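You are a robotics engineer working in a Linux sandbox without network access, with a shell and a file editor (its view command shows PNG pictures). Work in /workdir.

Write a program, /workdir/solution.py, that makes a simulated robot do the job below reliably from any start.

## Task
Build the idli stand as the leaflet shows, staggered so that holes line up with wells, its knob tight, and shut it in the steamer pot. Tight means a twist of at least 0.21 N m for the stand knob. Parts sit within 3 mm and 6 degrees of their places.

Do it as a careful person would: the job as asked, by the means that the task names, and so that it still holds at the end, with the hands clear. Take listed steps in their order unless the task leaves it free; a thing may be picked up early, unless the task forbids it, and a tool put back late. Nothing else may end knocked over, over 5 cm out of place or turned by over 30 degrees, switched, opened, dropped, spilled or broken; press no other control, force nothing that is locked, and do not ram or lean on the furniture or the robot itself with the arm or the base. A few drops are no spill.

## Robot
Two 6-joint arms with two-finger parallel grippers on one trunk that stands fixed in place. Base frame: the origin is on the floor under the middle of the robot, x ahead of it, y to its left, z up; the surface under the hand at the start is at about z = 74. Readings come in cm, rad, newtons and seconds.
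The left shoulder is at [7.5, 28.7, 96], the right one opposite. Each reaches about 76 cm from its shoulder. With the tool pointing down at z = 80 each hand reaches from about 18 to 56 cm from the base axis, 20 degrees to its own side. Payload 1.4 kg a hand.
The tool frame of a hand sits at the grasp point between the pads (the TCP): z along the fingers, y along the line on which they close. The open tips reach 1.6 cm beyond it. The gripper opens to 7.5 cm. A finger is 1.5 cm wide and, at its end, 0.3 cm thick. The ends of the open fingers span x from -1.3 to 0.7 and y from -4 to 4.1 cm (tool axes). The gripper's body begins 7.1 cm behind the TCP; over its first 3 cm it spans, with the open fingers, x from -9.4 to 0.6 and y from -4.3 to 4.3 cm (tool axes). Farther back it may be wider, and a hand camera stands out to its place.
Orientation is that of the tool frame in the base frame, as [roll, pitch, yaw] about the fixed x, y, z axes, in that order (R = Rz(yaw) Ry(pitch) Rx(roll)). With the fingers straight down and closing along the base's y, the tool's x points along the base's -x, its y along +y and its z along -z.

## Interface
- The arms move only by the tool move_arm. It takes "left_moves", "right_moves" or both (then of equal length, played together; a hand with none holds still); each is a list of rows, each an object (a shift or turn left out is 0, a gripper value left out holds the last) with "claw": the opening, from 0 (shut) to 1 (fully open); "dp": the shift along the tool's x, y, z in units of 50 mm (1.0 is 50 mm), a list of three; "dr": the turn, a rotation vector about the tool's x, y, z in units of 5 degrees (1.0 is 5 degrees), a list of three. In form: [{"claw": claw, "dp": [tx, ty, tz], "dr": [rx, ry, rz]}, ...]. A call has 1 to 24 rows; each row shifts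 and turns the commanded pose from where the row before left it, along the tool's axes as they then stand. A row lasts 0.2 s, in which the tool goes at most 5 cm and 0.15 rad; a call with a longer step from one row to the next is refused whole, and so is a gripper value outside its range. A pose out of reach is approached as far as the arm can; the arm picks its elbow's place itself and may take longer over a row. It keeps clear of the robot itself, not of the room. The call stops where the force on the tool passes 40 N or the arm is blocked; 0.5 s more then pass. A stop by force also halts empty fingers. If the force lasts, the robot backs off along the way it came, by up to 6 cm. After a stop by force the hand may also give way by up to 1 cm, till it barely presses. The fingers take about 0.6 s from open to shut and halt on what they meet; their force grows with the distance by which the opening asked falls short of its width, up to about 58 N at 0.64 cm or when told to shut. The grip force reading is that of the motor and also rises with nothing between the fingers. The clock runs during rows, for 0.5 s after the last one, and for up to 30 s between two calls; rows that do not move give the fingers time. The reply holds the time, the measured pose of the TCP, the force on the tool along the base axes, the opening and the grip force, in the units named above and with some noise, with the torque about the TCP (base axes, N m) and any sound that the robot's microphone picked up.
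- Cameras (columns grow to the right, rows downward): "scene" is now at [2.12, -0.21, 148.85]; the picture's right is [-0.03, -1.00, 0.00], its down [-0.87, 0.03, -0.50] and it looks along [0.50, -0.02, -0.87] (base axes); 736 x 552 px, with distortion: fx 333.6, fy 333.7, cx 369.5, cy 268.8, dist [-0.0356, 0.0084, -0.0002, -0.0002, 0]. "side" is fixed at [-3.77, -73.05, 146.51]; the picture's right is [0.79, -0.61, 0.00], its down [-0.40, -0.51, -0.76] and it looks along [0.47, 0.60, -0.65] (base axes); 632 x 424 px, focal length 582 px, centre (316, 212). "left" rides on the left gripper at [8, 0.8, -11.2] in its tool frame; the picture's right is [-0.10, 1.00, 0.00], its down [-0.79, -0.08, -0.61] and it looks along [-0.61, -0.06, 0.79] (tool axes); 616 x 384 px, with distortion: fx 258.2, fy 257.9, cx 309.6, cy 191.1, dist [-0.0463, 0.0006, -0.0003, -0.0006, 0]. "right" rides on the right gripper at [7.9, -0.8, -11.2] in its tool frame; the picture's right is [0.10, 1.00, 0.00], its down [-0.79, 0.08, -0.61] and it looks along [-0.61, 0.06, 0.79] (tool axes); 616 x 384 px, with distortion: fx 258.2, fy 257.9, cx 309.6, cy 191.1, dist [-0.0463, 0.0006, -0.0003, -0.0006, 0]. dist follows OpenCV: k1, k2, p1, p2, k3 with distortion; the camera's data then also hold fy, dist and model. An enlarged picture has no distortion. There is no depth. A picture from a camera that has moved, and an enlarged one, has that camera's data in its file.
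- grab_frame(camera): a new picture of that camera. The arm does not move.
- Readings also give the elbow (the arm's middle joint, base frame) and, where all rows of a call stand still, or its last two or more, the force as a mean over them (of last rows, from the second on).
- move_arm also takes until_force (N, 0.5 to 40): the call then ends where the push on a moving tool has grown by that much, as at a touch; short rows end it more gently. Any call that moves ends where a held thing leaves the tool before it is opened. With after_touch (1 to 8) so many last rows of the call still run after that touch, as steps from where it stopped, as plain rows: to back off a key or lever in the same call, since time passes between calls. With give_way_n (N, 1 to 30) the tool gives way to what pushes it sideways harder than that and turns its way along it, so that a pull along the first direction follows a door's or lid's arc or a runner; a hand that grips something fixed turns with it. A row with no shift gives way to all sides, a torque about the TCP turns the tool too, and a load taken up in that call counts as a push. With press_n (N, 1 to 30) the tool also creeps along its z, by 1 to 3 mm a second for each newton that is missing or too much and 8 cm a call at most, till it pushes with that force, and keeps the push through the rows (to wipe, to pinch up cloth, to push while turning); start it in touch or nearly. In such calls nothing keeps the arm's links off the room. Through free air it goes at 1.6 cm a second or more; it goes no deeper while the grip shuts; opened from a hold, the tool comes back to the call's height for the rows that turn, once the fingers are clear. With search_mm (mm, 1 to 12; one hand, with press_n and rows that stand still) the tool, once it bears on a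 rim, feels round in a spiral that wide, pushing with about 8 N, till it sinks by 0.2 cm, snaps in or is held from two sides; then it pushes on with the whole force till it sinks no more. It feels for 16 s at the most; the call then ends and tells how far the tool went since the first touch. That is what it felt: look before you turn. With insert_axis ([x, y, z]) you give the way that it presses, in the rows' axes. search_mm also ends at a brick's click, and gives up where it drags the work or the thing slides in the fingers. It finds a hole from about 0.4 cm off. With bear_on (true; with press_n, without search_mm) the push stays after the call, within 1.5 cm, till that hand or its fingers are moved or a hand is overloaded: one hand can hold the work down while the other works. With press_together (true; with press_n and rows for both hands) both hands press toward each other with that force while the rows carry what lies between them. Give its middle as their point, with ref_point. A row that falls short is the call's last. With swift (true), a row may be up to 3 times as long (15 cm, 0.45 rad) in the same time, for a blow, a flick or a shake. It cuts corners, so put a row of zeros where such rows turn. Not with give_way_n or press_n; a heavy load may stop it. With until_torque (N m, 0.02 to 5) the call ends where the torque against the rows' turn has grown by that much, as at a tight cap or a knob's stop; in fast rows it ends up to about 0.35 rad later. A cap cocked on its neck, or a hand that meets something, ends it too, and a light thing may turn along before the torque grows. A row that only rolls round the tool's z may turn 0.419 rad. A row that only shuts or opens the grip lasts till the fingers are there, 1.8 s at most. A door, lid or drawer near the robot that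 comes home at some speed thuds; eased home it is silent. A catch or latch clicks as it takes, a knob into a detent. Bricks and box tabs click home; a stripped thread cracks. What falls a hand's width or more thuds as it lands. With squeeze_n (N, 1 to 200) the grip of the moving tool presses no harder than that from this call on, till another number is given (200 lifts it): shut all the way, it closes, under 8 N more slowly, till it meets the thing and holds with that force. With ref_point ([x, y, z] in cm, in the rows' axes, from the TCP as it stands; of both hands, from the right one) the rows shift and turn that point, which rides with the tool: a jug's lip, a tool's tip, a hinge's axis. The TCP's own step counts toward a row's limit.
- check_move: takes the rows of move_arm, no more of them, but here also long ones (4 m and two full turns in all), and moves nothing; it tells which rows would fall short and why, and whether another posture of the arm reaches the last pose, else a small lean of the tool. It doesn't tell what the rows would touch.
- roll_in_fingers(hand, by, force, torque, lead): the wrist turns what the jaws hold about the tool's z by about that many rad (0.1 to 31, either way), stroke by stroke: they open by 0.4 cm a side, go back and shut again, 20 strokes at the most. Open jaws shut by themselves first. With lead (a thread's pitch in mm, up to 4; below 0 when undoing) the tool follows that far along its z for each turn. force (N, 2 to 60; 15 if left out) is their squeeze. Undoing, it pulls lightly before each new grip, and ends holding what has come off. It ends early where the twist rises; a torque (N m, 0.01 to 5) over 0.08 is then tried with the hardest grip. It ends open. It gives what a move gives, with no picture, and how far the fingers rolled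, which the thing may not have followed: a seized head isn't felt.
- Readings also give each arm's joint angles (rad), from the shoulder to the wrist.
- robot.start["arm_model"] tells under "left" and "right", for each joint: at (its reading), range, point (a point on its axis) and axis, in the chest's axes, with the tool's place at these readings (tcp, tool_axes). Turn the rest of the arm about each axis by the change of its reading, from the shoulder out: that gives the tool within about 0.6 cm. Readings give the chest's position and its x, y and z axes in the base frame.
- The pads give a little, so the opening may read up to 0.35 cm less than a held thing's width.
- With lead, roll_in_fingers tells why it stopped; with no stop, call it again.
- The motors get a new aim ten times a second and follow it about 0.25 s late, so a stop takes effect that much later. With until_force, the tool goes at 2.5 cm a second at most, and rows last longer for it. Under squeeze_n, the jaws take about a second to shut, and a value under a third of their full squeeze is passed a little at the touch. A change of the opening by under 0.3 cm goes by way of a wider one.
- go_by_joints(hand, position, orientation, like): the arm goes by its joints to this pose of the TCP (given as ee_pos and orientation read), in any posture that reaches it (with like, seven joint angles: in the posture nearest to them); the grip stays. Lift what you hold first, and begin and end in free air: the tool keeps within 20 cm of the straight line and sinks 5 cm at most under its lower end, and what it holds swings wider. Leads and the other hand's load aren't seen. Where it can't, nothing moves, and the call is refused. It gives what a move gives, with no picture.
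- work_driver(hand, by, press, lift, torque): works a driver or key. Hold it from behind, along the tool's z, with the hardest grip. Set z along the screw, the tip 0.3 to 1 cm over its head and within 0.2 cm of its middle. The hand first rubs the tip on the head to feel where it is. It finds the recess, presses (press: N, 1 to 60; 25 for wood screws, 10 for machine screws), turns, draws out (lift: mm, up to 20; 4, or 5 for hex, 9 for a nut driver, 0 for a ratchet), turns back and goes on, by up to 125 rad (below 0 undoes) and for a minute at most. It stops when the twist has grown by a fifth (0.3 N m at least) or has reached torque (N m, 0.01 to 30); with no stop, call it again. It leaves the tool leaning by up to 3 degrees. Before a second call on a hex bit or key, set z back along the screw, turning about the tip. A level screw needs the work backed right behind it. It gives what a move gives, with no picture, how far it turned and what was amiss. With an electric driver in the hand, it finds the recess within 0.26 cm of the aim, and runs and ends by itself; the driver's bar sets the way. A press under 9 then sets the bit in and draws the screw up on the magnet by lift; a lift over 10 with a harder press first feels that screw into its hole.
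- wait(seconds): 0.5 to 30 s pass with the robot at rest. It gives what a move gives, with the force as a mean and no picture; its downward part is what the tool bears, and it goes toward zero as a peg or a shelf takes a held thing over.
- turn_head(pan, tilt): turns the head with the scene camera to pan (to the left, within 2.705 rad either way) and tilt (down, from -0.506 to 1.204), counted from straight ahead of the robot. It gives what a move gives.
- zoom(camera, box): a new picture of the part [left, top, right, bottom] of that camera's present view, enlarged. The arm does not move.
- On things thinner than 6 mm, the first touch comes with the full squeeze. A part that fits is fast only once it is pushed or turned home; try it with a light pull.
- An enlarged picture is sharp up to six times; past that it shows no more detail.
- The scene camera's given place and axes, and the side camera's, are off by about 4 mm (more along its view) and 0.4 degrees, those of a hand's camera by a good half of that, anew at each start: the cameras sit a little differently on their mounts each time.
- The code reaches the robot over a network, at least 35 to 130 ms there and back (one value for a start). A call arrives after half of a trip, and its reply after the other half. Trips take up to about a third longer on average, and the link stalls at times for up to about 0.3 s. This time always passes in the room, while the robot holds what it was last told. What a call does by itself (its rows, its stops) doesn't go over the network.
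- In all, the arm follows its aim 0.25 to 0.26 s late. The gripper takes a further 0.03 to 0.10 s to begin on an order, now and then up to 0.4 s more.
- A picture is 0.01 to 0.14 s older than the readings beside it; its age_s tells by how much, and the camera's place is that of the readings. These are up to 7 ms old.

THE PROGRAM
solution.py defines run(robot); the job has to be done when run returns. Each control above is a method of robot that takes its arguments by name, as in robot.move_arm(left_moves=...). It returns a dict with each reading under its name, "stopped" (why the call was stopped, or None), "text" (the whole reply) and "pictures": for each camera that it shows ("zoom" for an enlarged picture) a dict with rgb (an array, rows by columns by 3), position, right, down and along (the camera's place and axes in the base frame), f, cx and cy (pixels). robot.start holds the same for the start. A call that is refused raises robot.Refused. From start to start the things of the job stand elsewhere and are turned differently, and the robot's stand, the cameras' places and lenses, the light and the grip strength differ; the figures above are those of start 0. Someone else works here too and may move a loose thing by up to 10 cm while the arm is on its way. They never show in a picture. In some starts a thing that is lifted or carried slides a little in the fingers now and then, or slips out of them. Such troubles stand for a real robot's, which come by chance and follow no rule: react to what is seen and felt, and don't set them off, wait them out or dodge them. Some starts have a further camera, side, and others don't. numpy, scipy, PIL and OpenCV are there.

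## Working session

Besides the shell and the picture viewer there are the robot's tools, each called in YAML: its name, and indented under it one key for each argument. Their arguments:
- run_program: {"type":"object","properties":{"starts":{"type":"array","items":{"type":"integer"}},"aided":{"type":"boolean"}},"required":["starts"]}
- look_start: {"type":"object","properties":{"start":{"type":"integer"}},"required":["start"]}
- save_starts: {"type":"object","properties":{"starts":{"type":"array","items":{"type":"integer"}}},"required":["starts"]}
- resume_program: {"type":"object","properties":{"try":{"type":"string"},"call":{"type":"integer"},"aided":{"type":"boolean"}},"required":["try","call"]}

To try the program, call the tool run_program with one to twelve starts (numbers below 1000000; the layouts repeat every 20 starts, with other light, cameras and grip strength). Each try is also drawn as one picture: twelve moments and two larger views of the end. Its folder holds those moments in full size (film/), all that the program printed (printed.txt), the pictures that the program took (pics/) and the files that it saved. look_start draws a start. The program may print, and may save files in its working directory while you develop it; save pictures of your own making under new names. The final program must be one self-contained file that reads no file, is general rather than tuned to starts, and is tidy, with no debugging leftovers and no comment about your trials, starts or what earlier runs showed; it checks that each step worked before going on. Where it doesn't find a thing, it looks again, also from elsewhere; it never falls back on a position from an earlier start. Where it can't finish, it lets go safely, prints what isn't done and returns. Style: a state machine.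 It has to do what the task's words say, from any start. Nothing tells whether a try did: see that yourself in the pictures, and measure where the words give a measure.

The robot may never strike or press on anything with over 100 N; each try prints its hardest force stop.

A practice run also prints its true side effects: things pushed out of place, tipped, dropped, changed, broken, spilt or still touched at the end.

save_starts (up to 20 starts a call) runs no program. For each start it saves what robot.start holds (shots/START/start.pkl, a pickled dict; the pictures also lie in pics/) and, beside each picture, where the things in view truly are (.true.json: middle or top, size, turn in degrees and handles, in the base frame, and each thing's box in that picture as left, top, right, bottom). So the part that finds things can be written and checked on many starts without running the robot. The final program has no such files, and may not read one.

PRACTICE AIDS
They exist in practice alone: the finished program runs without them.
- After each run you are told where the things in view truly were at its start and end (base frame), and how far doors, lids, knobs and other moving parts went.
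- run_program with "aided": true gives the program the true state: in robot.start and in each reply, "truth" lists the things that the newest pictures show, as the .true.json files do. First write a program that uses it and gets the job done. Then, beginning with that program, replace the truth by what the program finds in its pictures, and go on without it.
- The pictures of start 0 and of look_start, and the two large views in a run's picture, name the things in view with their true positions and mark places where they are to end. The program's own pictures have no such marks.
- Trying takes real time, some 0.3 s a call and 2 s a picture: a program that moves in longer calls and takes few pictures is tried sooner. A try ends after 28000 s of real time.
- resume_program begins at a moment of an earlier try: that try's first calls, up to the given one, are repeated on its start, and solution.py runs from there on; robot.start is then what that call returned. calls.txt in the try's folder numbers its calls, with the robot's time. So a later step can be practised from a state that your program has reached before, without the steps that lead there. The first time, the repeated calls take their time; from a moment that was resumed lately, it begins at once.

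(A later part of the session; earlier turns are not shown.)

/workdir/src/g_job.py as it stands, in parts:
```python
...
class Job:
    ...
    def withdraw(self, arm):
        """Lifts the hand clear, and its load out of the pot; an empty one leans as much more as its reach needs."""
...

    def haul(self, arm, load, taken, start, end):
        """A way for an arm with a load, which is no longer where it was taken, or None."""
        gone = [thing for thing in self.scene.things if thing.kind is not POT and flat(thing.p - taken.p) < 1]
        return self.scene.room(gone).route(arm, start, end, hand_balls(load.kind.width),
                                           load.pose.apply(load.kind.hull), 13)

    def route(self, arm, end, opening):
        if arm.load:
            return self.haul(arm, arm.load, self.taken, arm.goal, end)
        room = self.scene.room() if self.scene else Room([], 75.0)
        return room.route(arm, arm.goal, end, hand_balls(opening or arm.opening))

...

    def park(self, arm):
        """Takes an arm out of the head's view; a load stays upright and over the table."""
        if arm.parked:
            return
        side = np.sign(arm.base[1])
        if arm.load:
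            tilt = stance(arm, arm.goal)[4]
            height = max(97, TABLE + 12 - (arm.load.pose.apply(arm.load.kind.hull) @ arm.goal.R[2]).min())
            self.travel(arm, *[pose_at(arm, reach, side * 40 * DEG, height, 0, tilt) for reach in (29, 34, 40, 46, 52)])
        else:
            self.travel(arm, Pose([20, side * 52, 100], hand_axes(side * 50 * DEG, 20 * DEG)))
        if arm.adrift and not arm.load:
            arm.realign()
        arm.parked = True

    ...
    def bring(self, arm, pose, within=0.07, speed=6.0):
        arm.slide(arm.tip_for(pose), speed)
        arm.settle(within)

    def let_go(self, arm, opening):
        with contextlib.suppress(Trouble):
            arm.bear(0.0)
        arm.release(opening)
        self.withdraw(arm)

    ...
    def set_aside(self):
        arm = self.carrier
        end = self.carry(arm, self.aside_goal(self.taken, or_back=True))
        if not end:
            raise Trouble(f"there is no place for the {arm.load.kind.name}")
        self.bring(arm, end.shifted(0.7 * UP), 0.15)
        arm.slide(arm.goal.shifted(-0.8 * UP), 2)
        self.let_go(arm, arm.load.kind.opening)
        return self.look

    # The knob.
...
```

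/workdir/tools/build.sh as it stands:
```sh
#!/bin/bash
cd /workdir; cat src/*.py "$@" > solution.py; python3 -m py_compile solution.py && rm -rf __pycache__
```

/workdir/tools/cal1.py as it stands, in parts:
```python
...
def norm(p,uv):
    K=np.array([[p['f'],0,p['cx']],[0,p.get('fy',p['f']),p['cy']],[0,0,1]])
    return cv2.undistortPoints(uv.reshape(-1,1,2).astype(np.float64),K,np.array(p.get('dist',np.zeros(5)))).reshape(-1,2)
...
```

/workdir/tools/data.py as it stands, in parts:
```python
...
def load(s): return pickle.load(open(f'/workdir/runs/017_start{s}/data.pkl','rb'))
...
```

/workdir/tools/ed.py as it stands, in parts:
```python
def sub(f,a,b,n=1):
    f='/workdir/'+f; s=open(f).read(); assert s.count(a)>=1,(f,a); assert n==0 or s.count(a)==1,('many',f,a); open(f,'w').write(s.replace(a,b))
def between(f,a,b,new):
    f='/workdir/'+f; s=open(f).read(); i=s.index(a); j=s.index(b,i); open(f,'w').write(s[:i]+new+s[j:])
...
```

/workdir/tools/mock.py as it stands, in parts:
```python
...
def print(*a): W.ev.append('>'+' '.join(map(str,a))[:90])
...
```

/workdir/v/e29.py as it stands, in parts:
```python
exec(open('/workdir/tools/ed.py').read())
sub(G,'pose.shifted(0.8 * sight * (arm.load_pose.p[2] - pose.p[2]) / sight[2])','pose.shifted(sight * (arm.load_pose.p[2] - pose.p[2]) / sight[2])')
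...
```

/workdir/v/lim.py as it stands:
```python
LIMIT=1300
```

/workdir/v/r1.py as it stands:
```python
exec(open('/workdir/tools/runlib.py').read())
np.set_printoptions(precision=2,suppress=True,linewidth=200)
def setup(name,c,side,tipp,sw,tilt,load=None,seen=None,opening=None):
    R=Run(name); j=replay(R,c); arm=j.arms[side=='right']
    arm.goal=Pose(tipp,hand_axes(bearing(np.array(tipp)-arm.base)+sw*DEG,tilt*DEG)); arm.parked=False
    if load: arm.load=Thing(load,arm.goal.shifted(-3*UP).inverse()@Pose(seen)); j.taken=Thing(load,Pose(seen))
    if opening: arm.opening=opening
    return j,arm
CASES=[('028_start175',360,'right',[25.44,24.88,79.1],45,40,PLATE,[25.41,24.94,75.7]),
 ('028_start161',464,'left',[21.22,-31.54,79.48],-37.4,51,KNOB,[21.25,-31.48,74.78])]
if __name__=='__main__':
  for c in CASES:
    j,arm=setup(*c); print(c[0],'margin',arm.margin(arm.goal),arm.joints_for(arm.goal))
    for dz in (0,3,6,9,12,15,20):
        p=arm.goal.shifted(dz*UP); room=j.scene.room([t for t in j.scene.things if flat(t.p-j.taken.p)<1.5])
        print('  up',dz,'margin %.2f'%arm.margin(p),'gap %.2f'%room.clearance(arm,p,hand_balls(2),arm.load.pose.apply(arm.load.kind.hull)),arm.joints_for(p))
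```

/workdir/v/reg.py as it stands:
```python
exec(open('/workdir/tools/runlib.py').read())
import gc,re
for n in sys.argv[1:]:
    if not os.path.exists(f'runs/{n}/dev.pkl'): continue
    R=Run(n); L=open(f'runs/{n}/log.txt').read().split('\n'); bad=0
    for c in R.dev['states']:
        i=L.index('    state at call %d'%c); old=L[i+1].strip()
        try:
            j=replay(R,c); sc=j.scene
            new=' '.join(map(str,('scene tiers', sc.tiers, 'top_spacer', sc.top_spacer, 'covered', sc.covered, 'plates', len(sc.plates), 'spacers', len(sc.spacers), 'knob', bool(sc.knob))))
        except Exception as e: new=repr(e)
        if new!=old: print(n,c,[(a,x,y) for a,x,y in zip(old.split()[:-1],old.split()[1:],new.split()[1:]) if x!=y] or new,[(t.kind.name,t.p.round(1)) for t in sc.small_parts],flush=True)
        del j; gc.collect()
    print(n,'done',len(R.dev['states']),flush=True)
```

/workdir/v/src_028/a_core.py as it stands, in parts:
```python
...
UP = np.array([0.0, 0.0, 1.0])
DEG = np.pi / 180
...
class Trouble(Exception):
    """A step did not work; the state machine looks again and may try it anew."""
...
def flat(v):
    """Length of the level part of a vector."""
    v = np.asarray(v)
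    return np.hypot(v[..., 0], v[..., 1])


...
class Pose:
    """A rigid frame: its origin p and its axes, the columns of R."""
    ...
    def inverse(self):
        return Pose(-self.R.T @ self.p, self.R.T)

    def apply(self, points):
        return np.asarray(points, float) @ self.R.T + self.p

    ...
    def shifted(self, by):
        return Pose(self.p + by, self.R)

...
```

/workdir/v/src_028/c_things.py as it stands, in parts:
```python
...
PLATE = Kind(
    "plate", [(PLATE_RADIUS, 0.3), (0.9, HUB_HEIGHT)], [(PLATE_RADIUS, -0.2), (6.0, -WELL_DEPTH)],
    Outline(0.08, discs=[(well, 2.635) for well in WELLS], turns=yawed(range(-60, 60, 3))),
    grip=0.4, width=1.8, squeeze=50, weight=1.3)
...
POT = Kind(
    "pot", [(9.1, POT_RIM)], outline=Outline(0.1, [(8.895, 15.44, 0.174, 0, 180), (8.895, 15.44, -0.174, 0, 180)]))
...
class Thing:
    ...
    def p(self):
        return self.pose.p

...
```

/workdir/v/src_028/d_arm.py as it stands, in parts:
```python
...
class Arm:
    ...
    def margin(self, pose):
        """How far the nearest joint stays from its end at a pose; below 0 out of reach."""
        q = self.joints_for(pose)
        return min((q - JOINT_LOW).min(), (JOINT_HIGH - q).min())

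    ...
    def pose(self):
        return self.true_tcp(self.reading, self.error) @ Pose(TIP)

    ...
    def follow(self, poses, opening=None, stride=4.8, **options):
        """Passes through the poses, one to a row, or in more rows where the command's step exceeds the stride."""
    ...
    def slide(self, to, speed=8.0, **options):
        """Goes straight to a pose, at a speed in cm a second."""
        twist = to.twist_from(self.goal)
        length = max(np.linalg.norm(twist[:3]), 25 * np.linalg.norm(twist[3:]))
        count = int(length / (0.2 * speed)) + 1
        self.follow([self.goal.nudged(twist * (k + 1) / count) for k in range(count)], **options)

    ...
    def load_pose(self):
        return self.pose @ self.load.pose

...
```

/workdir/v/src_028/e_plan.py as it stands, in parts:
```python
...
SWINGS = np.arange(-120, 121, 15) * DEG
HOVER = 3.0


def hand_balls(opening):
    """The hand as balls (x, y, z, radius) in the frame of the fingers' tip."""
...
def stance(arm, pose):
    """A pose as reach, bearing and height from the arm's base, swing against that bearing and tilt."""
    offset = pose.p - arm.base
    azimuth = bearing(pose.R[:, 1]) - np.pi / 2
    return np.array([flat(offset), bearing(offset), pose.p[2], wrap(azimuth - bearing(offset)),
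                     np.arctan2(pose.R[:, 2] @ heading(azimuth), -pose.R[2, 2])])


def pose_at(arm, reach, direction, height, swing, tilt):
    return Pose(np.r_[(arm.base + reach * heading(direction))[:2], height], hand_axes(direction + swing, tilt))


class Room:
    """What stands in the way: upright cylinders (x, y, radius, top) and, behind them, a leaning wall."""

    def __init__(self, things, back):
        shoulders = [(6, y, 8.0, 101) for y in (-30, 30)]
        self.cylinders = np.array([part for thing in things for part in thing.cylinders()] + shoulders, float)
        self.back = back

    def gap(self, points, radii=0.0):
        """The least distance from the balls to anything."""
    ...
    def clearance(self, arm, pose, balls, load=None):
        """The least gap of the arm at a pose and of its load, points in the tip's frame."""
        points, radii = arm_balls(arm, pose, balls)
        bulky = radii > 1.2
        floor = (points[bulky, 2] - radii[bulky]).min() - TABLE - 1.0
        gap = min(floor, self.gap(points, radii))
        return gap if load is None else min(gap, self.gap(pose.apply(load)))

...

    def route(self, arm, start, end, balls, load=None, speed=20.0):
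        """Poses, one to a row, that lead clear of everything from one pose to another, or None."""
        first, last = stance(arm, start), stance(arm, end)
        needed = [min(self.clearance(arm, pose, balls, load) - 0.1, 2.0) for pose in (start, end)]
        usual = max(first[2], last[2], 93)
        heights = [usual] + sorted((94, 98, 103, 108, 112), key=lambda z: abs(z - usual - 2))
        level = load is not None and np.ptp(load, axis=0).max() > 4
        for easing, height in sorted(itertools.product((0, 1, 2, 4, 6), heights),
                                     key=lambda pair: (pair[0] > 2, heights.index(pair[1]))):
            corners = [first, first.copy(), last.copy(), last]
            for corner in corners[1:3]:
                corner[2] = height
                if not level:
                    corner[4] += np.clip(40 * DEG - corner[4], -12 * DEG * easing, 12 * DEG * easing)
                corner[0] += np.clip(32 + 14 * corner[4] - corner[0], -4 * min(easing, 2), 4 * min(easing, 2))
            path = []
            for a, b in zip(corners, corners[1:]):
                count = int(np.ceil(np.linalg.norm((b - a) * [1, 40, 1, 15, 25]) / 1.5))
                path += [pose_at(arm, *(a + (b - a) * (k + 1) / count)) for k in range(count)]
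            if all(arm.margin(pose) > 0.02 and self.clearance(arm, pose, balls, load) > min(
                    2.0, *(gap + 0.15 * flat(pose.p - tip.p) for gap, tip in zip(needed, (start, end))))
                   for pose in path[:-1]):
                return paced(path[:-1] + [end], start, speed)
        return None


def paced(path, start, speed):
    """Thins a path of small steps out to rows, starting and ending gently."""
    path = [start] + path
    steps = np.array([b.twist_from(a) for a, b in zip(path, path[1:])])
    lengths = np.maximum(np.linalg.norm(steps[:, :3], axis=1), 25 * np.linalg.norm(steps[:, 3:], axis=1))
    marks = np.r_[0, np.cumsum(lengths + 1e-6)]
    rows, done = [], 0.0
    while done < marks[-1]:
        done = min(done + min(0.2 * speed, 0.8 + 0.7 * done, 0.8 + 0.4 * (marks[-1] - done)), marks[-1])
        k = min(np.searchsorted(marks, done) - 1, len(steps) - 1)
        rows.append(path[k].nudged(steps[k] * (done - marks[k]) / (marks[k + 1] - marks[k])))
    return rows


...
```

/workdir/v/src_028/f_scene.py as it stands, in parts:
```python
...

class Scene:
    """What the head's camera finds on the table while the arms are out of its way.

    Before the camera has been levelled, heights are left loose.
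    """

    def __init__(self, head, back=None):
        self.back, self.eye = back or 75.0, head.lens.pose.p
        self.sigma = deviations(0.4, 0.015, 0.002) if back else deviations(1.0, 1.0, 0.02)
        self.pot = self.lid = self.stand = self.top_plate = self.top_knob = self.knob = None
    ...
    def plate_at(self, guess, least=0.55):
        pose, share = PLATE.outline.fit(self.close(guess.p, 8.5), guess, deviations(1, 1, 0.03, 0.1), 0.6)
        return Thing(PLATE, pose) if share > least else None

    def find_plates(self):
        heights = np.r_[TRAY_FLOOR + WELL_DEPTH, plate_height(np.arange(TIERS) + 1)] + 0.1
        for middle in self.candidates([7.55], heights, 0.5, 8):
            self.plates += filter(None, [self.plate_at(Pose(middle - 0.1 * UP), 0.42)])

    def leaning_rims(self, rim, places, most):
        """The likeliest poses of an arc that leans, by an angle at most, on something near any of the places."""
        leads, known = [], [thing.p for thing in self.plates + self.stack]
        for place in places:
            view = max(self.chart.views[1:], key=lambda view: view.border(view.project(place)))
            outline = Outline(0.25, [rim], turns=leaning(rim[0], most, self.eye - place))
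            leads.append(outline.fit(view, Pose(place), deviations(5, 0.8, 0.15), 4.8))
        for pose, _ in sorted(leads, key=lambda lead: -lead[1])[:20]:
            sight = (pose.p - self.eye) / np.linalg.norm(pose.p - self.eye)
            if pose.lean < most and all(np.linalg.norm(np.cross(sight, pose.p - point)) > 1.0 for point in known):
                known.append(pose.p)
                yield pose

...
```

```bash
cd /workdir && cat tools/ed.py && python3 - <<'EOF'
exec(open('/workdir/tools/ed.py').read())
sub(F,'''class Scene:
    """What the head's''','''def in_line(point, others, eye):
    """Whether a point lies on an eye's line of sight to any of some others."""
    sight = (point - eye) / np.linalg.norm(point - eye)
    return any(np.linalg.norm(np.cross(sight, point - other)) < 1.0 for other in others)


class Scene:
    """What the head's''')
sub(F,'''    def find_plates(self):
''','''    def find_plates(self):
        """A plate also fits, though less well, nearer along its line of sight; so only one counts on each line."""
''')
sub(F,'''            self.plates += filter(None, [self.plate_at(Pose(middle - 0.1 * UP), 0.42)])
''','''            known = [thing.p for thing in self.things if thing.kind is PLATE]
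            plate = not in_line(middle, known, self.chart.eye) and self.plate_at(Pose(middle - 0.1 * UP), 0.45)
            if plate and not in_line(plate.p, known, self.chart.eye):
                self.plates.append(plate)
''')
sub(F,'''            sight = (pose.p - self.eye) / np.linalg.norm(pose.p - self.eye)
            if pose.lean < most and all(np.linalg.norm(np.cross(sight, pose.p - point)) > 1.0 for point in known):
''','''            if pose.lean < most and not in_line(pose.p, known, self.eye):
''')
EOF
tools/build.sh v/lim.py tools/spy.py; cat tools/data.py | head -20; (python3 v/reg.py 028_start177 028_start167 028_start163 027_start143 > v/reg1.txt 2>&1 &); python3 v/r1.py; grep -n "no way" -B12 runs/028_start163/log.txt | grep -v 'fit ' | head -60
```

```text
def sub(f,a,b,n=1):
    f='/workdir/'+f; s=open(f).read(); assert s.count(a)>=1,(f,a); assert n==0 or s.count(a)==1,('many',f,a); open(f,'w').write(s.replace(a,b))
def between(f,a,b,new):
    f='/workdir/'+f; s=open(f).read(); i=s.index(a); j=s.index(b,i); open(f,'w').write(s[:i]+new+s[j:])
A,B,C,D,E,F,G=['src/'+n+'.py' for n in 'a_core b_vision c_things d_arm e_plan f_scene g_job'.split()]
exec(open('/workdir/tools/lib.py').read())
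STARTS=[20,21,23,25,26,28,32,35]
def load(s): return pickle.load(open(f'/workdir/runs/017_start{s}/data.pkl','rb'))
def view_of(d,by=None):
    rgb=cv2.imdecode(d['png'],1) if 'png' in d else d['rgb']
    pose=Pose(d['p'],d['R'])
    return View(dict(rgb=rgb,f=d['f'],fy=d['fy'],cx=d['cx'],cy=d['cy'],dist=d['dist']),pose if by is None else by@pose)
def level_of(D):
    l=[d for d in D if d['tag']=='level'][0]; return Pose(l['p'],l['R'])
def sheet(ims,cols,w,out,labels=None):
    o=[]
    for i,im in enumerate(ims):
        im=np.clip(im,0,255).astype(np.uint8)
        if im.ndim==2: im=np.dstack([im]*3)
        s=w/im.shape[1]; im=cv2.resize(np.ascontiguousarray(im[...,::-1]),(w,int(im.shape[0]*s)),interpolation=cv2.INTER_AREA if s<1 else cv2.INTER_CUBIC)
        if labels: cv2.putText(im,str(labels[i]),(4,16),0,0.5,(0,255,255),1)
        o.append(im)
    rows=[]
    for i in range(0,len(o),cols):
        g=o[i:i+cols]; h=max(a.shape[0] for a in g); R=np.zeros((h,w*cols,3),np.uint8)
028_start175 margin 0.6289716914324368 [ 1.14  1.01  1.08  0.51 -0.55 -0.73]
  up 0 margin 0.63 gap 0.66 [ 1.14  1.01  1.08  0.51 -0.55 -0.73]
  up 3 margin 0.58 gap 0.66 [ 1.14  0.97  1.03  0.6  -0.55 -0.73]
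  up 6 margin 0.50 gap 0.66 [ 1.14  0.95  0.95  0.7  -0.55 -0.73]
  up 9 margin 0.39 gap 0.66 [ 1.14  0.94  0.84  0.82 -0.55 -0.73]
  up 12 margin 0.24 gap 0.67 [ 1.14  0.96  0.69  0.95 -0.55 -0.73]
  up 15 margin -0.09 gap 3.17 [ 1.14  1.07  0.36  1.17 -0.55 -0.73]
  up 20 margin -0.22 gap 4.43 [ 1.14  1.05  0.23  1.32 -0.55 -0.73]
028_start161 margin 0.5123567473565809 [-1.2   1.12  0.96  0.34  0.59  0.57]
  up 0 margin 0.51 gap 1.38 [-1.2   1.12  0.96  0.34  0.59  0.57]
  up 3 margin 0.47 gap 2.08 [-1.2   1.08  0.92  0.42  0.59  0.57]
  up 6 margin 0.40 gap 2.29 [-1.2   1.05  0.85  0.52  0.59  0.57]
  up 9 margin 0.30 gap 2.58 [-1.2   1.04  0.75  0.63  0.59  0.57]
  up 12 margin 0.14 gap 3.15 [-1.2   1.07  0.59  0.77  0.59  0.57]
  up 15 margin -0.21 gap 3.95 [-1.2   1.18  0.24  1.    0.59  0.57]
  up 20 margin -0.21 gap 5.76 [-1.2   1.09  0.24  1.09  0.59  0.57]
741-    grip 956 opening 2.80 [43.96  2.28 90.71] lag [-0.01 -0.    0.1  -0.27 -0.24  0.22] F [-1.   1.  -0.3] T [-0.11 -0.11 -0.01]
742-== screw call 956 t 958 real 2397 cpu 105
743-    turn -160 957 [44.32  3.28 90.61] lag [-0.45  0.22  0.19  0.92  0.39 -0.59] F [0.  0.2 3.8] T [0.11 0.13 0.11]
744-    release 958 opening 5.22 [43.94  3.39 90.68] lag [-0.06  0.11  0.12 -0.06  0.07 -0.2 ] F [ 2.3 -0.6  0.6] T [-0.03  0.05  0.05]
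745-    turn 160 959 [43.7   2.98 90.79] lag [-0.01  0.05  0.01 -0.25 -0.25  0.22] F [-4.7  3.6 -1.2] T [-0.02 -0.01 -0.03]
747-    sight plate [44.13  2.16 87.47] off [ 0.3  -1.09 -0.29] 
748-== recover call 960 t 969 real 2423 cpu 105 the stand is not where it was
749-    bear 0.0 960 [43.68  2.96 90.79] lag [ 0.02  0.07  0.02 -0.26 -0.18  0.17] F [-4.7  3.6 -1.2] T [-0.02 -0.01 -0.03]
750-    release 961 opening 6.71 [43.88  3.   90.72] lag [-0.19  0.03  0.09  0.09  0.1  -0.15] F [ 2.  -1.8  0.3] T [ 0.04 -0.01  0.  ]
751-    slide 962 [43.69  2.96 93.78] lag [ 0.    0.07 -0.03 -0.09 -0.25  0.02] F [ 5.9 -3.8  1.7] T [ 0.08  0.   -0.01]
752-== look call 962 t 972 real 2427 cpu 105
753:== recover call 962 t 972 real 2427 cpu 106 there is no way for the left arm
754-    bear 0.0 962 [43.69  2.96 93.78] lag [ 0.    0.07 -0.03 -0.09 -0.25  0.02] F [ 5.9 -3.8  1.7] T [ 0.08  0.   -0.01]
755-    release 963 opening 7.52 [43.78  2.99 93.7 ] lag [-0.09  0.04  0.06 -0.3  -0.12 -0.11] F [-1.3  2.6 -1.7] T [-0.02  0.01  0.01]
756-== look call 963 t 973 real 2429 cpu 106
757:== recover call 963 t 973 real 2429 cpu 106 there is no way for the left arm
758-    bear 0.0 963 [43.78  2.99 93.7 ] lag [-0.09  0.04  0.06 -0.3  -0.12 -0.11] F [-1.3  2.6 -1.7] T [-0.02  0.01  0.01]
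759-    release 964 opening 7.52 [43.82  2.96 93.64] lag [-0.13  0.07  0.12  0.02  0.03 -0.07] F [ 3.9 -2.   0.9] T [ 0.02  0.04 -0.01]
760-== look call 964 t 974 real 2431 cpu 106
761:== recover call 964 t 974 real 2431 cpu 106 there is no way for the left arm
762-    bear 0.0 964 [43.82  2.96 93.64] lag [-0.13  0.07  0.12  0.02  0.03 -0.07] F [ 3.9 -2.   0.9] T [ 0.02  0.04 -0.01]
763-    release 965 opening 7.52 [43.66  3.04 93.78] lag [ 0.03 -0.02 -0.02 -0.14 -0.13 -0.08] F [-2.2  1.9 -2.2] T [-0.05 -0.02  0.01]
764-== look call 965 t 976 real 2433 cpu 106
765:== recover call 965 t 976 real 2433 cpu 106 there is no way for the left arm
766-    bear 0.0 965 [43.66  3.04 93.78] lag [ 0.03 -0.02 -0.02 -0.14 -0.13 -0.08] F [-2.2  1.9 -2.2] T [-0.05 -0.02  0.01]
767-    release 966 opening 7.52 [43.8   2.97 93.94] lag [-0.11  0.06 -0.18  0.06  0.14 -0.03] F [-2.1  2.6 -2. ] T [ 0.01 -0.02 -0.01]
768-== look call 966 t 977 real 2435 cpu 106
769:== recover call 966 t 977 real 2435 cpu 106 there is no way for the left arm
770-    bear 0.0 966 [43.8   2.97 93.94] lag [-0.11  0.06 -0.18  0.06  0.14 -0.03] F [-2.1  2.6 -2. ] T [ 0.01 -0.02 -0.01]
771-    release 967 opening 7.52 [43.81  2.92 94.03] lag [-0.12  0.11 -0.27  0.05  0.22 -0.02] F [ 7.2 -5.3  3. ] T [ 0.02  0.02 -0.02]
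772-== look call 967 t 978 real 2437 cpu 106
773:== recover call 967 t 978 real 2437 cpu 106 there is no way for the left arm
774-    bear 0.0 967 [43.81  2.92 94.03] lag [-0.12  0.11 -0.27  0.05  0.22 -0.02] F [ 7.2 -5.3  3. ] T [ 0.02  0.02 -0.02]
775-    release 968 opening 7.52 [43.81  2.93 93.99] lag [-0.12  0.1  -0.23  0.05  0.22 -0.02] F [ 1.7 -2.2  1. ] T [0.   0.01 0.  ]
776-== look call 968 t 980 real 2438 cpu 106
777:== recover call 968 t 980 real 2439 cpu 106 there is no way for the left arm
```

```bash
cd /workdir && python3 - <<'EOF'
exec(open('/workdir/tools/ed.py').read())
sub(E,'''class Room:
''','''def span(first, last):
    """How far apart two stances are, in cm at the hand."""
    return np.linalg.norm((last - first) * [1, 40, 1, 15, 25])


def steps_between(first, last, length):
    return list(np.linspace(first, last, int(span(first, last) / length) + 2)[1:])


def arches(first, last, level):
    """The corners of ways between two stances that go up, across and down; a level load keeps its tilt."""
    usual = max(first[2], last[2], CRUISE)
    heights = [usual] + sorted((94, 98, 103, 108, 112), key=lambda z: abs(z - usual - 2))
    for easing, height in sorted(itertools.product((0, 1, 2, 4, 6), heights),
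                                 key=lambda pair: (pair[0] > 2, heights.index(pair[1]))):
        corners = [first, first.copy(), last.copy(), last]
        for corner in corners[1:3]:
            corner[2] = height
            if not level:
                corner[4] += np.clip(40 * DEG - corner[4], -12 * DEG * easing, 12 * DEG * easing)
            corner[0] += np.clip(32 + 14 * corner[4] - corner[0], -4 * min(easing, 2), 4 * min(easing, 2))
        yield corners


def detour(first, last, level, clear):
    """The corners of a clear way, found by growing branches at random from both ends till they meet; or None."""
    def grow(tree, target):
        branch = min(tree, key=lambda branch: span(branch[-1], target))
        for corner in steps_between(branch[-1], target, 3.0):
            if not clear([branch[-1], corner]):
                return None
            branch = branch + [corner]
            tree.append(branch)
        return branch

    dice, trees = np.random.default_rng(0), ([[first]], [[last]])
    spread = np.array([14, 0.4, 0, 0.8, 0 if level else 0.5])
    for _ in range(400):
        target = dice.uniform(np.minimum(first, last) - spread, np.maximum(first, last) + spread)
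        target[2] = dice.uniform(CRUISE, 114)
        there, back = (grow(tree, target) for tree in trees)
        if there and back:
            way, corners = there + back[::-1], [first]
            while corners[-1] is not last:
                corners.append(next(corner for corner in way[::-1] if clear([corners[-1], corner])))
            return corners
    return None


class Room:
''')
between(E,'    def route(self, arm, start, end','def paced(','''    def route(self, arm, start, end, balls, load=None, speed=20.0, winding=False):
        """Poses, one to a row, that lead clear of everything from one pose to another, or None.

        Near its ends the way may be as low and as tight as they are.
        """
        first, last = stance(arm, start), stance(arm, end)
        ends = [(pose.p, min(self.clearance(arm, pose, balls, load) - 0.1, 2.0)) for pose in (start, end)]
        level = load is not None and np.ptp(load, axis=0).max() > 4

        def path(corners):
            return (pose_at(arm, *step) for a, b in zip(corners, corners[1:]) for step in steps_between(a, b, 1.5))

        def free(pose):
            lowest = min(CRUISE, *(point[2] + flat(pose.p - point) for point, _ in ends)) - 0.1
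            least = min(2.0, *(gap + 0.15 * flat(pose.p - point) for point, gap in ends))
            return ((pose.p[2] > lowest or not winding) and arm.margin(pose) > 0.02
                    and self.clearance(arm, pose, balls, load) > least)

        def clear(corners):
            return all(map(free, itertools.takewhile(lambda pose: np.linalg.norm(pose.p - end.p) > 1e-6, path(corners))))

        corners = detour(first, last, level, clear) if winding else next(filter(clear, arches(first, last, level)), None)
        return corners and paced(list(path(corners))[:-1] + [end], start, speed / (1 + winding))


''')
sub(E,'HOVER = 3.0\n','HOVER, CRUISE = 3.0, 93.0\n')
EOF
cat v/reg1.txt
```

```text
028_start177 69 [('plates', '5', '4')] [('spacer', array([ 27.4, -26.1,  74.2])), ('spacer', array([36.4, -9.2, 74.2])), ('spacer', array([33.4, -4.8, 74.2])), ('spacer', array([ 31.6, -11.7,  74.2])), ('knob', array([ 26.6, -19. ,  74.2]))]
028_start177 111 [('plates', '5', '4')] [('spacer', array([ 27.4, -26.1,  74.2])), ('spacer', array([36.4, -9.2, 74.2])), ('spacer', array([ 31.6, -11.7,  74.2])), ('knob', array([ 26.6, -19. ,  74.2]))]
028_start177 133 [('plates', '5', '4')] [('spacer', array([ 27.4, -26.1,  74.2])), ('spacer', array([36.4, -9.2, 74.2])), ('spacer', array([ 31.6, -11.7,  74.2])), ('knob', array([ 26.6, -19. ,  74.2]))]
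028_start177 155 [('plates', '5', '4')] [('spacer', array([ 27.4, -26.1,  74.2])), ('spacer', array([36.4, -9.2, 74.2])), ('spacer', array([ 31.6, -11.7,  74.2])), ('knob', array([ 26.6, -19. ,  74.2]))]
028_start177 179 [('plates', '5', '4')] [('spacer', array([ 27.4, -26.1,  74.2])), ('spacer', array([36.4, -9.2, 74.2])), ('spacer', array([ 31.6, -11.7,  74.2])), ('knob', array([ 26.6, -19. ,  74.2]))]
028_start177 282 [('tiers', '2', '1'), ('top_spacer', 'False', 'True'), ('plates', '4', '3')] [('spacer', array([ 27.4, -26.1,  74.2])), ('spacer', array([ 31.6, -11.7,  74.2])), ('knob', array([ 26.6, -19. ,  74.2]))]
```

```bash
cd /workdir && python3 - <<'EOF'
exec(open('/workdir/tools/ed.py').read())
sub(E,'''            way, corners = there + back[::-1], [first]
            while corners[-1] is not last:
                corners.append(next(corner for corner in way[::-1] if clear([corners[-1], corner])))
            return corners
''','''            corners, ahead = [first], there[1:] + back[-2::-1]
            while ahead:
                skipped = next((k for k in range(len(ahead) - 1, 0, -1) if clear([corners[-1], ahead[k]])), 0)
                corners, ahead = corners + [ahead[skipped]], ahead[skipped + 1:]
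            return corners
''')
sub(E,'''            return all(map(free, itertools.takewhile(lambda pose: np.linalg.norm(pose.p - end.p) > 1e-6, path(corners))))

        corners = detour(first, last, level, clear) if winding else next(filter(clear, arches(first, last, level)), None)
''','''            return all(free(pose) or np.allclose(pose.p, end.p) for pose in path(corners))

        ways = [detour(first, last, level, clear)] if winding else filter(clear, arches(first, last, level))
        corners = next(iter(ways), None)
''')
between(G,'    def haul(self','    def park(self','''    def haul(self, arm, load, taken, start, end, winding=False):
        """A way for an arm with a load, which is no longer where it was taken, or None."""
        gone = [thing for thing in self.scene.things if thing.kind is not POT and flat(thing.p - taken.p) < 1]
        return self.scene.room(gone).route(arm, start, end, hand_balls(load.kind.width),
                                           load.pose.apply(load.kind.hull), 13, winding)

    def route(self, arm, end, opening, winding):
        if arm.load:
            return self.haul(arm, arm.load, self.taken, arm.goal, end, winding)
        room = self.scene.room() if self.scene else Room([], 75.0)
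        return room.route(arm, arm.goal, end, hand_balls(opening or arm.opening), winding=winding)

    def travel(self, arm, *ends, opening=None):
        """Goes to the first of some poses to which there is a way; with none, a load just lifted is put back."""
        self.withdraw(arm)
        paths = (self.route(arm, end, opening, winding)
                 for winding in (False, True) for end in ends if arm.margin(end) > 0.05)
        path = next(filter(None, paths), None)
        if not path:
            if arm.load and flat(arm.load_pose.p - self.taken.p) < 1.5:
                self.put_down(arm, self.taken.pose)
            raise Trouble(f"there is no way for the {arm.side} arm")
        arm.trim = np.zeros(6)
        arm.follow(path, opening)

''')
sub(G,'''    def let_go(self, arm, opening):
''','''    def put_down(self, arm, pose):
        self.bring(arm, pose.shifted(0.7 * UP), 0.15)
        arm.way_out = arm.way_out or arm.goal.p[2] + HOVER
        arm.slide(arm.goal.shifted(-0.8 * UP), 2)
        self.let_go(arm, arm.load.kind.opening)

    def let_go(self, arm, opening):
''')
sub(G,'''        self.bring(arm, end.shifted(0.7 * UP), 0.15)
        arm.slide(arm.goal.shifted(-0.8 * UP), 2)
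        self.let_go(arm, arm.load.kind.opening)
        return self.look
''','''        self.put_down(arm, end)
        return self.look
''')
EOF
sleep 45; cat v/reg1.txt | cut -c1-120; grep -n "^== \|state at call\|^    scene\|^    [a-z ]* \[.*->" runs/028_start163/log.txt | cut -c1-170 | head -150
```

```text
028_start177 69 [('plates', '5', '4')] [('spacer', array([ 27.4, -26.1,  74.2])), ('spacer', array([36.4, -9.2, 74.2])),
028_start177 111 [('plates', '5', '4')] [('spacer', array([ 27.4, -26.1,  74.2])), ('spacer', array([36.4, -9.2, 74.2]))
028_start177 133 [('plates', '5', '4')] [('spacer', array([ 27.4, -26.1,  74.2])), ('spacer', array([36.4, -9.2, 74.2]))
028_start177 155 [('plates', '5', '4')] [('spacer', array([ 27.4, -26.1,  74.2])), ('spacer', array([36.4, -9.2, 74.2]))
028_start177 179 [('plates', '5', '4')] [('spacer', array([ 27.4, -26.1,  74.2])), ('spacer', array([36.4, -9.2, 74.2]))
028_start177 282 [('tiers', '2', '1'), ('top_spacer', 'False', 'True'), ('plates', '4', '3')] [('spacer', array([ 27.4, 
028_start177 519 [('tiers', '2', '1'), ('top_spacer', 'False', 'True'), ('plates', '4', '3')] [('spacer', array([ 27.4, 
028_start177 done 16
028_start167 71 [('plates', '5', '4')] [('spacer', array([ 35.8, -29.6,  74.2])), ('spacer', array([ 34.6, -15.2,  74.2]
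028_start167 116 [('plates', '5', '4')] [('spacer', array([ 35.8, -29.6,  74.2])), ('spacer', array([ 34.6, -15.2,  74.2
028_start167 139 [('plates', '5', '4')] [('spacer', array([ 35.8, -29.6,  74.2])), ('spacer', array([ 34.6, -15.2,  74.2
028_start167 162 [('plates', '5', '4')] [('spacer', array([ 35.8, -29.6,  74.2])), ('spacer', array([ 34.6, -15.2,  74.2
028_start167 200 [('tiers', '2', '1'), ('plates', '4', '3'), ('spacers', '2', '3')] [('spacer', array([ 35.8, -29.6,  74
028_start167 271 [('tiers', '2', '1'), ('top_spacer', 'False', 'True'), ('plates', '4', '3')] [('spacer', array([ 35.8, 
1:== begin call 0 t 0 real 0 cpu 1
2:    scene tiers 0 top_spacer False covered False plates 4 spacers 4 knob True
15:    scene tiers 0 top_spacer False covered False plates 4 spacers 4 knob True
19:== calibrate call 37 t 9 real 75 cpu 5
28:== calibrate call 52 t 46 real 114 cpu 7
37:== look call 69 t 81 real 158 cpu 9
38:    state at call 69
39:    scene tiers 0 top_spacer False covered False plates 5 spacers 4 knob True
41:== pick call 87 t 81 real 187 cpu 12
42:    spacer [59.81  2.5  74.2 ] left [ 60.46 -27.06  75.3  -14.99  47.03] -> thread
51:== thread call 93 t 97 real 200 cpu 12
75:== look call 107 t 113 real 227 cpu 12
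76:    state at call 108
77:    scene tiers 0 top_spacer True covered False plates 4 spacers 3 knob True
78:== pick call 126 t 118 real 260 cpu 15
79:    plate [46.83 40.09 75.36] left [42.11 13.89 75.76 -0.   46.98] -> thread
88:== thread call 132 t 132 real 272 cpu 15
106:== look call 143 t 150 real 304 cpu 15
107:    state at call 144
108:    scene tiers 1 top_spacer False covered False plates 3 spacers 3 knob True
110:== pick call 161 t 154 real 339 cpu 18
111:    spacer [ 37.64 -10.45  74.21] right [37.24 31.71 75.31 -0.   47.05] -> thread
120:== thread call 166 t 168 real 349 cpu 18
144:== look call 180 t 185 real 380 cpu 18
145:    state at call 181
146:    scene tiers 1 top_spacer False covered False plates 4 spacers 2 knob True
149:== pick call 203 t 190 real 423 cpu 22
150:    lid [ 47.69 -33.44  74.56] right [42.39 -5.2  80.53  0.41 60.24] -> set_aside
159:== look call 209 t 205 real 436 cpu 22
161:    state at call 211
162:    scene tiers 1 top_spacer False covered False plates 4 spacers 2 knob True
165:== set_aside call 233 t 211 real 479 cpu 26
173:== look call 241 t 229 real 497 cpu 26
174:    state at call 242
175:    scene tiers 1 top_spacer False covered False plates 4 spacers 2 knob True
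178:== search call 263 t 234 real 545 cpu 30
179:    scene tiers 1 top_spacer False covered False plates 4 spacers 2 knob True
181:    scene tiers 1 top_spacer False covered False plates 4 spacers 2 knob True
183:    scene tiers 1 top_spacer False covered False plates 4 spacers 2 knob True
185:    scene tiers 1 top_spacer False covered False plates 4 spacers 2 knob True
187:    scene tiers 1 top_spacer False covered False plates 4 spacers 2 knob True
189:    scene tiers 1 top_spacer False covered False plates 4 spacers 2 knob True
191:    scene tiers 1 top_spacer False covered False plates 4 spacers 2 knob True
193:    scene tiers 1 top_spacer False covered False plates 4 spacers 2 knob True
195:    scene tiers 1 top_spacer False covered False plates 4 spacers 2 knob True
197:    scene tiers 1 top_spacer False covered False plates 4 spacers 2 knob True
199:    scene tiers 1 top_spacer False covered False plates 4 spacers 2 knob True
201:    scene tiers 1 top_spacer False covered False plates 4 spacers 2 knob True
203:== recover call 425 t 328 real 839 cpu 52 the next part can't be found or reached
204:== look call 425 t 328 real 839 cpu 52
205:    state at call 425
206:    scene tiers 2 top_spacer False covered False plates 4 spacers 2 knob True
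209:== pick call 441 t 328 real 873 cpu 56
210:    spacer [ 36.21 -21.99  74.2 ] left [ 60.06 -59.83  75.3   15.02  39.96] -> thread
219:== thread call 447 t 345 real 887 cpu 56
220:== set_aside call 447 t 345 real 887 cpu 56
229:== look call 454 t 356 real 905 cpu 56
230:    state at call 456
231:    scene tiers 1 top_spacer True covered False plates 3 spacers 2 knob True
235:== pick call 471 t 365 real 943 cpu 59
236:    plate [46.64 22.02 75.34] left [ 41.27 -11.1   75.74  -0.    33.04] -> thread
245:== thread call 477 t 379 real 957 cpu 59
269:== look call 490 t 396 real 992 cpu 60
270:    state at call 491
271:    scene tiers 2 top_spacer False covered False plates 3 spacers 2 knob True
274:== pick call 505 t 401 real 1029 cpu 63
275:    spacer [ 43.84 -25.09  74.2 ] right [38.11  7.4  75.3  -0.   39.99] -> thread
284:== thread call 510 t 414 real 1040 cpu 63
302:== look call 521 t 430 real 1068 cpu 64
303:    state at call 522
304:    scene tiers 2 top_spacer False covered False plates 3 spacers 1 knob True
307:== pick call 545 t 435 real 1118 cpu 68
308:    spacer [ 38.07 -26.99  74.2 ] left [ 65.42 -60.61  75.3   -0.    46.98] -> thread
317:== thread call 551 t 456 real 1134 cpu 68
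321:== recover call 555 t 464 real 1149 cpu 69 the stand is not where it was
322:== look call 555 t 464 real 1149 cpu 69
323:    state at call 556
324:    scene tiers 2 top_spacer True covered False plates 2 spacers 0 knob True
327:== thread call 576 t 469 real 1199 cpu 72
359:== recover call 593 t 492 real 1237 cpu 73 the spacer sticks on the rod
360:== look call 593 t 492 real 1237 cpu 73
362:    state at call 595
363:    scene tiers 2 top_spacer True covered False plates 2 spacers 0 knob True
365:== thread call 616 t 500 real 1291 cpu 77
385:== recover call 627 t 520 real 1319 cpu 78 the spacer sticks on the rod
386:== look call 627 t 520 real 1319 cpu 78
388:    state at call 629
389:    scene tiers 2 top_spacer True covered False plates 3 spacers 0 knob True
392:== set_aside call 649 t 528 real 1378 cpu 82
400:== look call 657 t 545 real 1395 cpu 82
401:    state at call 658
402:    scene tiers 2 top_spacer True covered False plates 2 spacers 1 knob True
405:== pick call 672 t 549 real 1420 cpu 85
406:    plate [64.7  21.78 75.38] left [59.31 -7.95 75.78 14.99 46.98] -> thread
415:== thread call 679 t 565 real 1439 cpu 85
452:== look call 698 t 586 real 1486 cpu 86
453:    state at call 699
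454:    scene tiers 3 top_spacer False covered False plates 1 spacers 1 knob True
456:== pick call 713 t 591 real 1513 cpu 89
457:    spacer [39.12 53.82 74.2 ] left [40.66 35.72 75.3   0.   33.  ] -> thread
466:== thread call 720 t 606 real 1527 cpu 89
490:== look call 736 t 625 real 1566 cpu 89
491:    state at call 737
492:    scene tiers 3 top_spacer True covered False plates 1 spacers 0 knob True
494:== pick call 750 t 630 real 1594 cpu 91
495:    plate [64.89 39.87 75.39] left [59.57  9.48 75.79 15.04 32.99] -> thread
504:== thread call 756 t 644 real 1609 cpu 92
540:== look call 773 t 662 real 1657 cpu 93
541:    state at call 774
542:    scene tiers 4 top_spacer False covered False plates 0 spacers 0 knob True
544:== pick call 788 t 668 real 1687 cpu 95
545:    knob [37.06  3.95 74.2 ] left [ 40.57 -39.95  75.9   14.99  47.  ] -> thread
554:== thread call 793 t 681 real 1702 cpu 95
587:== look call 812 t 700 real 1754 cpu 96
588:    state at call 814
589:    scene tiers 4 top_spacer False covered False plates 0 spacers 0 knob False
592:== pick call 825 t 708 real 1787 cpu 98
593:    knob [47.67  3.87 89.25] left [ 49.54 -32.06  90.95   0.    70.98] -> draw_near
602:== draw_near call 831 t 722 real 1800 cpu 98
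608:== look call 836 t 728 real 1823 cpu 98
609:    state at call 837
610:    scene tiers 4 top_spacer False covered False plates 0 spacers 0 knob False
614:== pick call 848 t 733 real 1848 cpu 100
615:    knob [45.9   3.11 89.26] left [ 48.46 -33.95  90.96   0.    70.99] -> draw_near
624:== draw_near call 854 t 748 real 1868 cpu 101
630:== look call 859 t 754 real 1894 cpu 101
631:    state at call 860
632:    scene tiers 4 top_spacer False covered False plates 0 spacers 0 knob False
636:== reach_knob call 870 t 759 real 1914 cpu 102
646:== screw call 879 t 777 real 1940 cpu 103
654:== screw call 885 t 791 real 1976 cpu 103
662:== screw call 890 t 804 real 2009 cpu 103
670:== screw call 895 t 818 real 2045 cpu 103
678:== screw call 900 t 832 real 2083 cpu 103
686:== screw call 907 t 848 real 2120 cpu 104
694:== screw call 914 t 864 real 2156 cpu 104
702:== screw call 921 t 880 real 2195 cpu 104
710:== screw call 928 t 896 real 2230 cpu 104
718:== screw call 935 t 911 real 2275 cpu 105
726:== screw call 942 t 927 real 2316 cpu 105
734:== screw call 949 t 942 real 2355 cpu 105
742:== screw call 956 t 958 real 2397 cpu 105
748:== recover call 960 t 969 real 2423 cpu 105 the stand is not where it was
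752:== look call 962 t 972 real 2427 cpu 105
753:== recover call 962 t 972 real 2427 cpu 106 there is no way for the left arm
756:== look call 963 t 973 real 2429 cpu 106
757:== recover call 963 t 973 real 2429 cpu 106 there is no way for the left arm
760:== look call 964 t 974 real 2431 cpu 106
761:== recover call 964 t 974 real 2431 cpu 106 there is no way for the left arm
764:== look call 965 t 976 real 2433 cpu 106
```

```bash
cd /workdir && cat > v/r2.py <<'EOF'
exec(open('/workdir/v/r1.py').read().replace("if __name__=='__main__'","if 0"))
C=CASES+[('028_start163',860,'left',[43.69,2.96,93.78],80,t,None,None,7.5) for t in (16,25,33)]
for c in C:
    j,arm=setup(*c)
    if c[6]: arm.goal=arm.goal.shifted(0*UP); arm.load.pose=arm.goal.inverse()@Pose(c[7]); arm.goal=arm.goal.shifted(3*UP)
    if c[6]: arm.load.pose=arm.goal.shifted(-3*UP).inverse()@Pose(np.r_[c[7][:2],c[3][2]-c[6].grip])
    else:
        d=np.r_[44.0,2.5,0]-np.r_[j.scene.stand.p[:2],0]
        for t in j.scene.stack: t.pose=t.pose.shifted(d)
    sent=[]; arm.follow=lambda path,opening=None: sent.append(path); arm.realign=lambda:0
    j.withdraw=lambda a:0
    t0=time.process_time()
    try: j.park(arm)
    except Trouble as e: print(c[0],'FAIL',e,time.process_time()-t0); continue
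    print(c[0],'ok %.1f s'%(time.process_time()-t0),len(sent[0]),'rows')
    for p in sent[0][::max(len(sent[0])//10,1)]: print('    ',p.p,stance(arm,p)*[1,1/DEG,1,1/DEG,1/DEG],'m %.2f'%arm.margin(p))
EOF
tools/build.sh v/lim.py tools/spy.py; sed -i 's/\[25.44,24.88,79.1\]/[25.44,24.88,76.1]/; s/\[21.22,-31.54,79.48\]/[21.22,-31.54,76.48]/' v/r1.py; python3 v/r2.py; cut -c1-130 v/reg1.txt | tail -n +15
```

```text
028_start175 ok 0.4 s 72 rows
     [25.68 24.38 79.68] [57.84 70.11 79.68 45.07 40.  ] m 0.65
     [28.02 18.66 86.35] [53.42 65.65 86.35 45.93 40.  ] m 0.86
     [29.63 12.82 93.14] [48.91 61.12 93.14 46.8  40.  ] m 0.79
     [33.58  6.54 96.23] [45.78 52.96 96.23 44.28 40.  ] m 0.75
     [38.69 -0.97 96.33] [43.73 41.62 96.33 38.87 40.  ] m 0.83
     [42.11 -9.38 96.43] [41.58 29.74 96.43 33.21 40.  ] m 0.90
     [ 43.56 -18.34  96.53] [39.33 17.26 96.53 27.27 40.  ] m 0.95
     [ 42.86 -27.39  96.64] [36.95  4.07 96.64 20.99 40.  ] m 0.98
     [ 39.92 -35.93  96.75] [34.43 -9.89 96.75 14.34 40.  ] m 0.97
     [ 35.12 -42.99  96.87] [ 31.88 -24.02  96.87   7.61  40.  ] m 0.89
     [ 29.07 -48.13  96.98] [ 29.33 -38.15  96.98   0.88  40.  ] m 0.83
028_start161 ok 0.4 s 79 rows
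     [ 21.34 -30.99  80.05] [ 62.9  -75.89  80.05 -36.62  50.74] m 0.57
     [ 22.4  -24.74  86.57] [ 57.15 -73.33  86.57 -27.76  47.79] m 0.96
     [ 22.94 -18.47  93.15] [ 51.36 -70.74  93.15 -18.82  44.81] m 1.13
     [ 22.94 -12.23  99.77] [ 45.52 -68.14  99.77  -9.81  41.81] m 0.90
     [ 23.84  -6.25 105.13] [ 40.41 -63.81 105.13  -2.26  39.55] m 0.66
     [ 30.58  -0.25 104.12] [ 38.99 -50.92 104.12  -1.98  40.97] m 0.74
     [ 35.74   7.14 103.07] [ 37.52 -37.56 103.07  -1.69  42.44] m 0.81
     [ 38.96  15.55 101.98] [ 35.99 -23.68 101.98  -1.38  43.97] m 0.88
     [ 39.96  24.5  100.85] [ 34.4   -9.21 100.85  -1.07  45.57] m 0.95
     [38.57 33.39 99.67] [32.74  5.92 99.67 -0.74 47.24] m 0.89
     [34.77 41.53 98.42] [30.99 21.82 98.42 -0.39 48.99] m 0.77
     [28.78 48.2  97.11] [29.15 38.61 97.11 -0.03 50.85] m 0.64
028_start163 ok 0.1 s 24 rows
     [43.4   3.17 94.1 ] [ 46.04 -35.63  94.1   80.    17.83] m 0.04
     [42.09  4.11 95.58] [ 44.42 -35.63  95.58  80.    26.25] m 0.06
     [40.83  7.36 98.  ] [ 41.55 -33.    98.    77.52  40.  ] m 0.08
     [43.68 14.82 98.  ] [ 40.64 -21.91  98.    67.11  40.  ] m 0.31
     [45.01 22.7  98.  ] [ 39.7  -10.58  98.    56.47  40.  ] m 0.51
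     [44.72 30.68 98.  ] [38.75  1.02 98.   45.57 40.  ] m 0.68
     [42.79 38.43 98.  ] [37.77 12.91 98.   34.4  40.  ] m 0.81
     [39.27 45.59 98.  ] [36.76 25.11 98.   22.93 40.  ] m 0.90
     [34.27 51.82 98.  ] [35.73 37.65 98.   11.15 40.  ] m 0.95
     [28.   56.76 98.  ] [34.66 50.55 98.   -0.97 40.  ] m 0.95
     [22.43 55.82 98.87] [30.62 57.5  98.87 -7.5  31.31] m 0.69
     [20.24 52.38 99.89] [26.55 57.5  99.89 -7.5  21.14] m 0.44
028_start163 ok 0.1 s 23 rows
     [43.23  3.29 94.3 ] [ 45.83 -35.63  94.3   80.    26.83] m 0.07
     [41.12  4.8  96.66] [ 43.24 -35.63  96.66  80.    35.25] m 0.05
     [42.42 10.95 98.  ] [ 41.11 -27.59  98.    72.44  40.  ] m 0.20
     [44.53 18.65 98.  ] [ 40.18 -16.39  98.    61.92  40.  ] m 0.41
     [45.07 26.62 98.  ] [39.24 -4.92 98.   51.15 40.  ] m 0.60
     [43.98 34.53 98.  ] [38.27  6.82 98.   40.12 40.  ] m 0.75
     [41.26 42.04 98.  ] [37.28 18.86 98.   28.81 40.  ] m 0.86
     [36.99 48.78 98.  ] [36.26 31.22 98.   17.19 40.  ] m 0.93
     [31.34 54.42 98.  ] [35.21 43.94 98.    5.24 40.  ] m 0.96
     [24.55 58.63 98.  ] [34.13 57.03 98.   -7.06 40.  ] m 0.94
     [21.09 53.7  99.49] [28.12 57.5  99.49 -7.5  25.05] m 0.53
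     [ 20.  52. 100.] [ 26.1  57.5 100.   -7.5  20. ] m 0.41
028_start163 ok 0.0 s 23 rows
     [43.21  3.3  94.32] [ 45.81 -35.63  94.32  80.    33.89] m 0.08
     [41.01  4.88 96.79] [ 43.09 -35.63  96.79  80.    38.  ] m 0.05
     [42.51 11.22 98.  ] [ 41.07 -27.19  98.    72.07  40.  ] m 0.21
     [44.58 18.94 98.  ] [ 40.15 -15.98  98.    61.54  40.  ] m 0.42
     [45.06 26.91 98.  ] [39.2  -4.51 98.   50.76 40.  ] m 0.60
     [43.91 34.81 98.  ] [38.23  7.24 98.   39.72 40.  ] m 0.75
     [41.13 42.29 98.  ] [37.24 19.29 98.   28.4  40.  ] m 0.86
     [36.81 49.01 98.  ] [36.22 31.67 98.   16.77 40.  ] m 0.93
     [31.11 54.6  98.  ] [35.17 44.4  98.    4.81 40.  ] m 0.96
     [24.3  58.74 98.  ] [34.09 57.5  98.   -7.5  39.99] m 0.94
     [21.   53.57 99.53] [27.96 57.5  99.53 -7.5  24.66] m 0.52
     [ 20.  52. 100.] [ 26.1  57.5 100.   -7.5  20. ] m 0.41
028_start167 298 [('tiers', '2', '1'), ('top_spacer', 'False', 'True'), ('plates', '4', '3')] [('spacer', array([ 35.8, -29.6,  74
028_start167 326 [('tiers', '2', '1'), ('top_spacer', 'False', 'True'), ('plates', '4', '3')] [('spacer', array([ 35.8, -29.6,  74
028_start167 354 [('tiers', '2', '1'), ('top_spacer', 'False', 'True'), ('plates', '4', '3')] [('spacer', array([ 35.8, -29.6,  74
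028_start167 387 [('tiers', '2', '1'), ('top_spacer', 'False', 'True'), ('plates', '4', '3')] [('spacer', array([ 35.8, -29.6,  74
028_start167 415 [('tiers', '2', '1'), ('top_spacer', 'False', 'True'), ('plates', '4', '3')] [('spacer', array([ 35.8, -29.6,  74
028_start167 448 [('tiers', '2', '1'), ('top_spacer', 'False', 'True'), ('plates', '4', '3')] [('spacer', array([ 35.8, -29.6,  74
```

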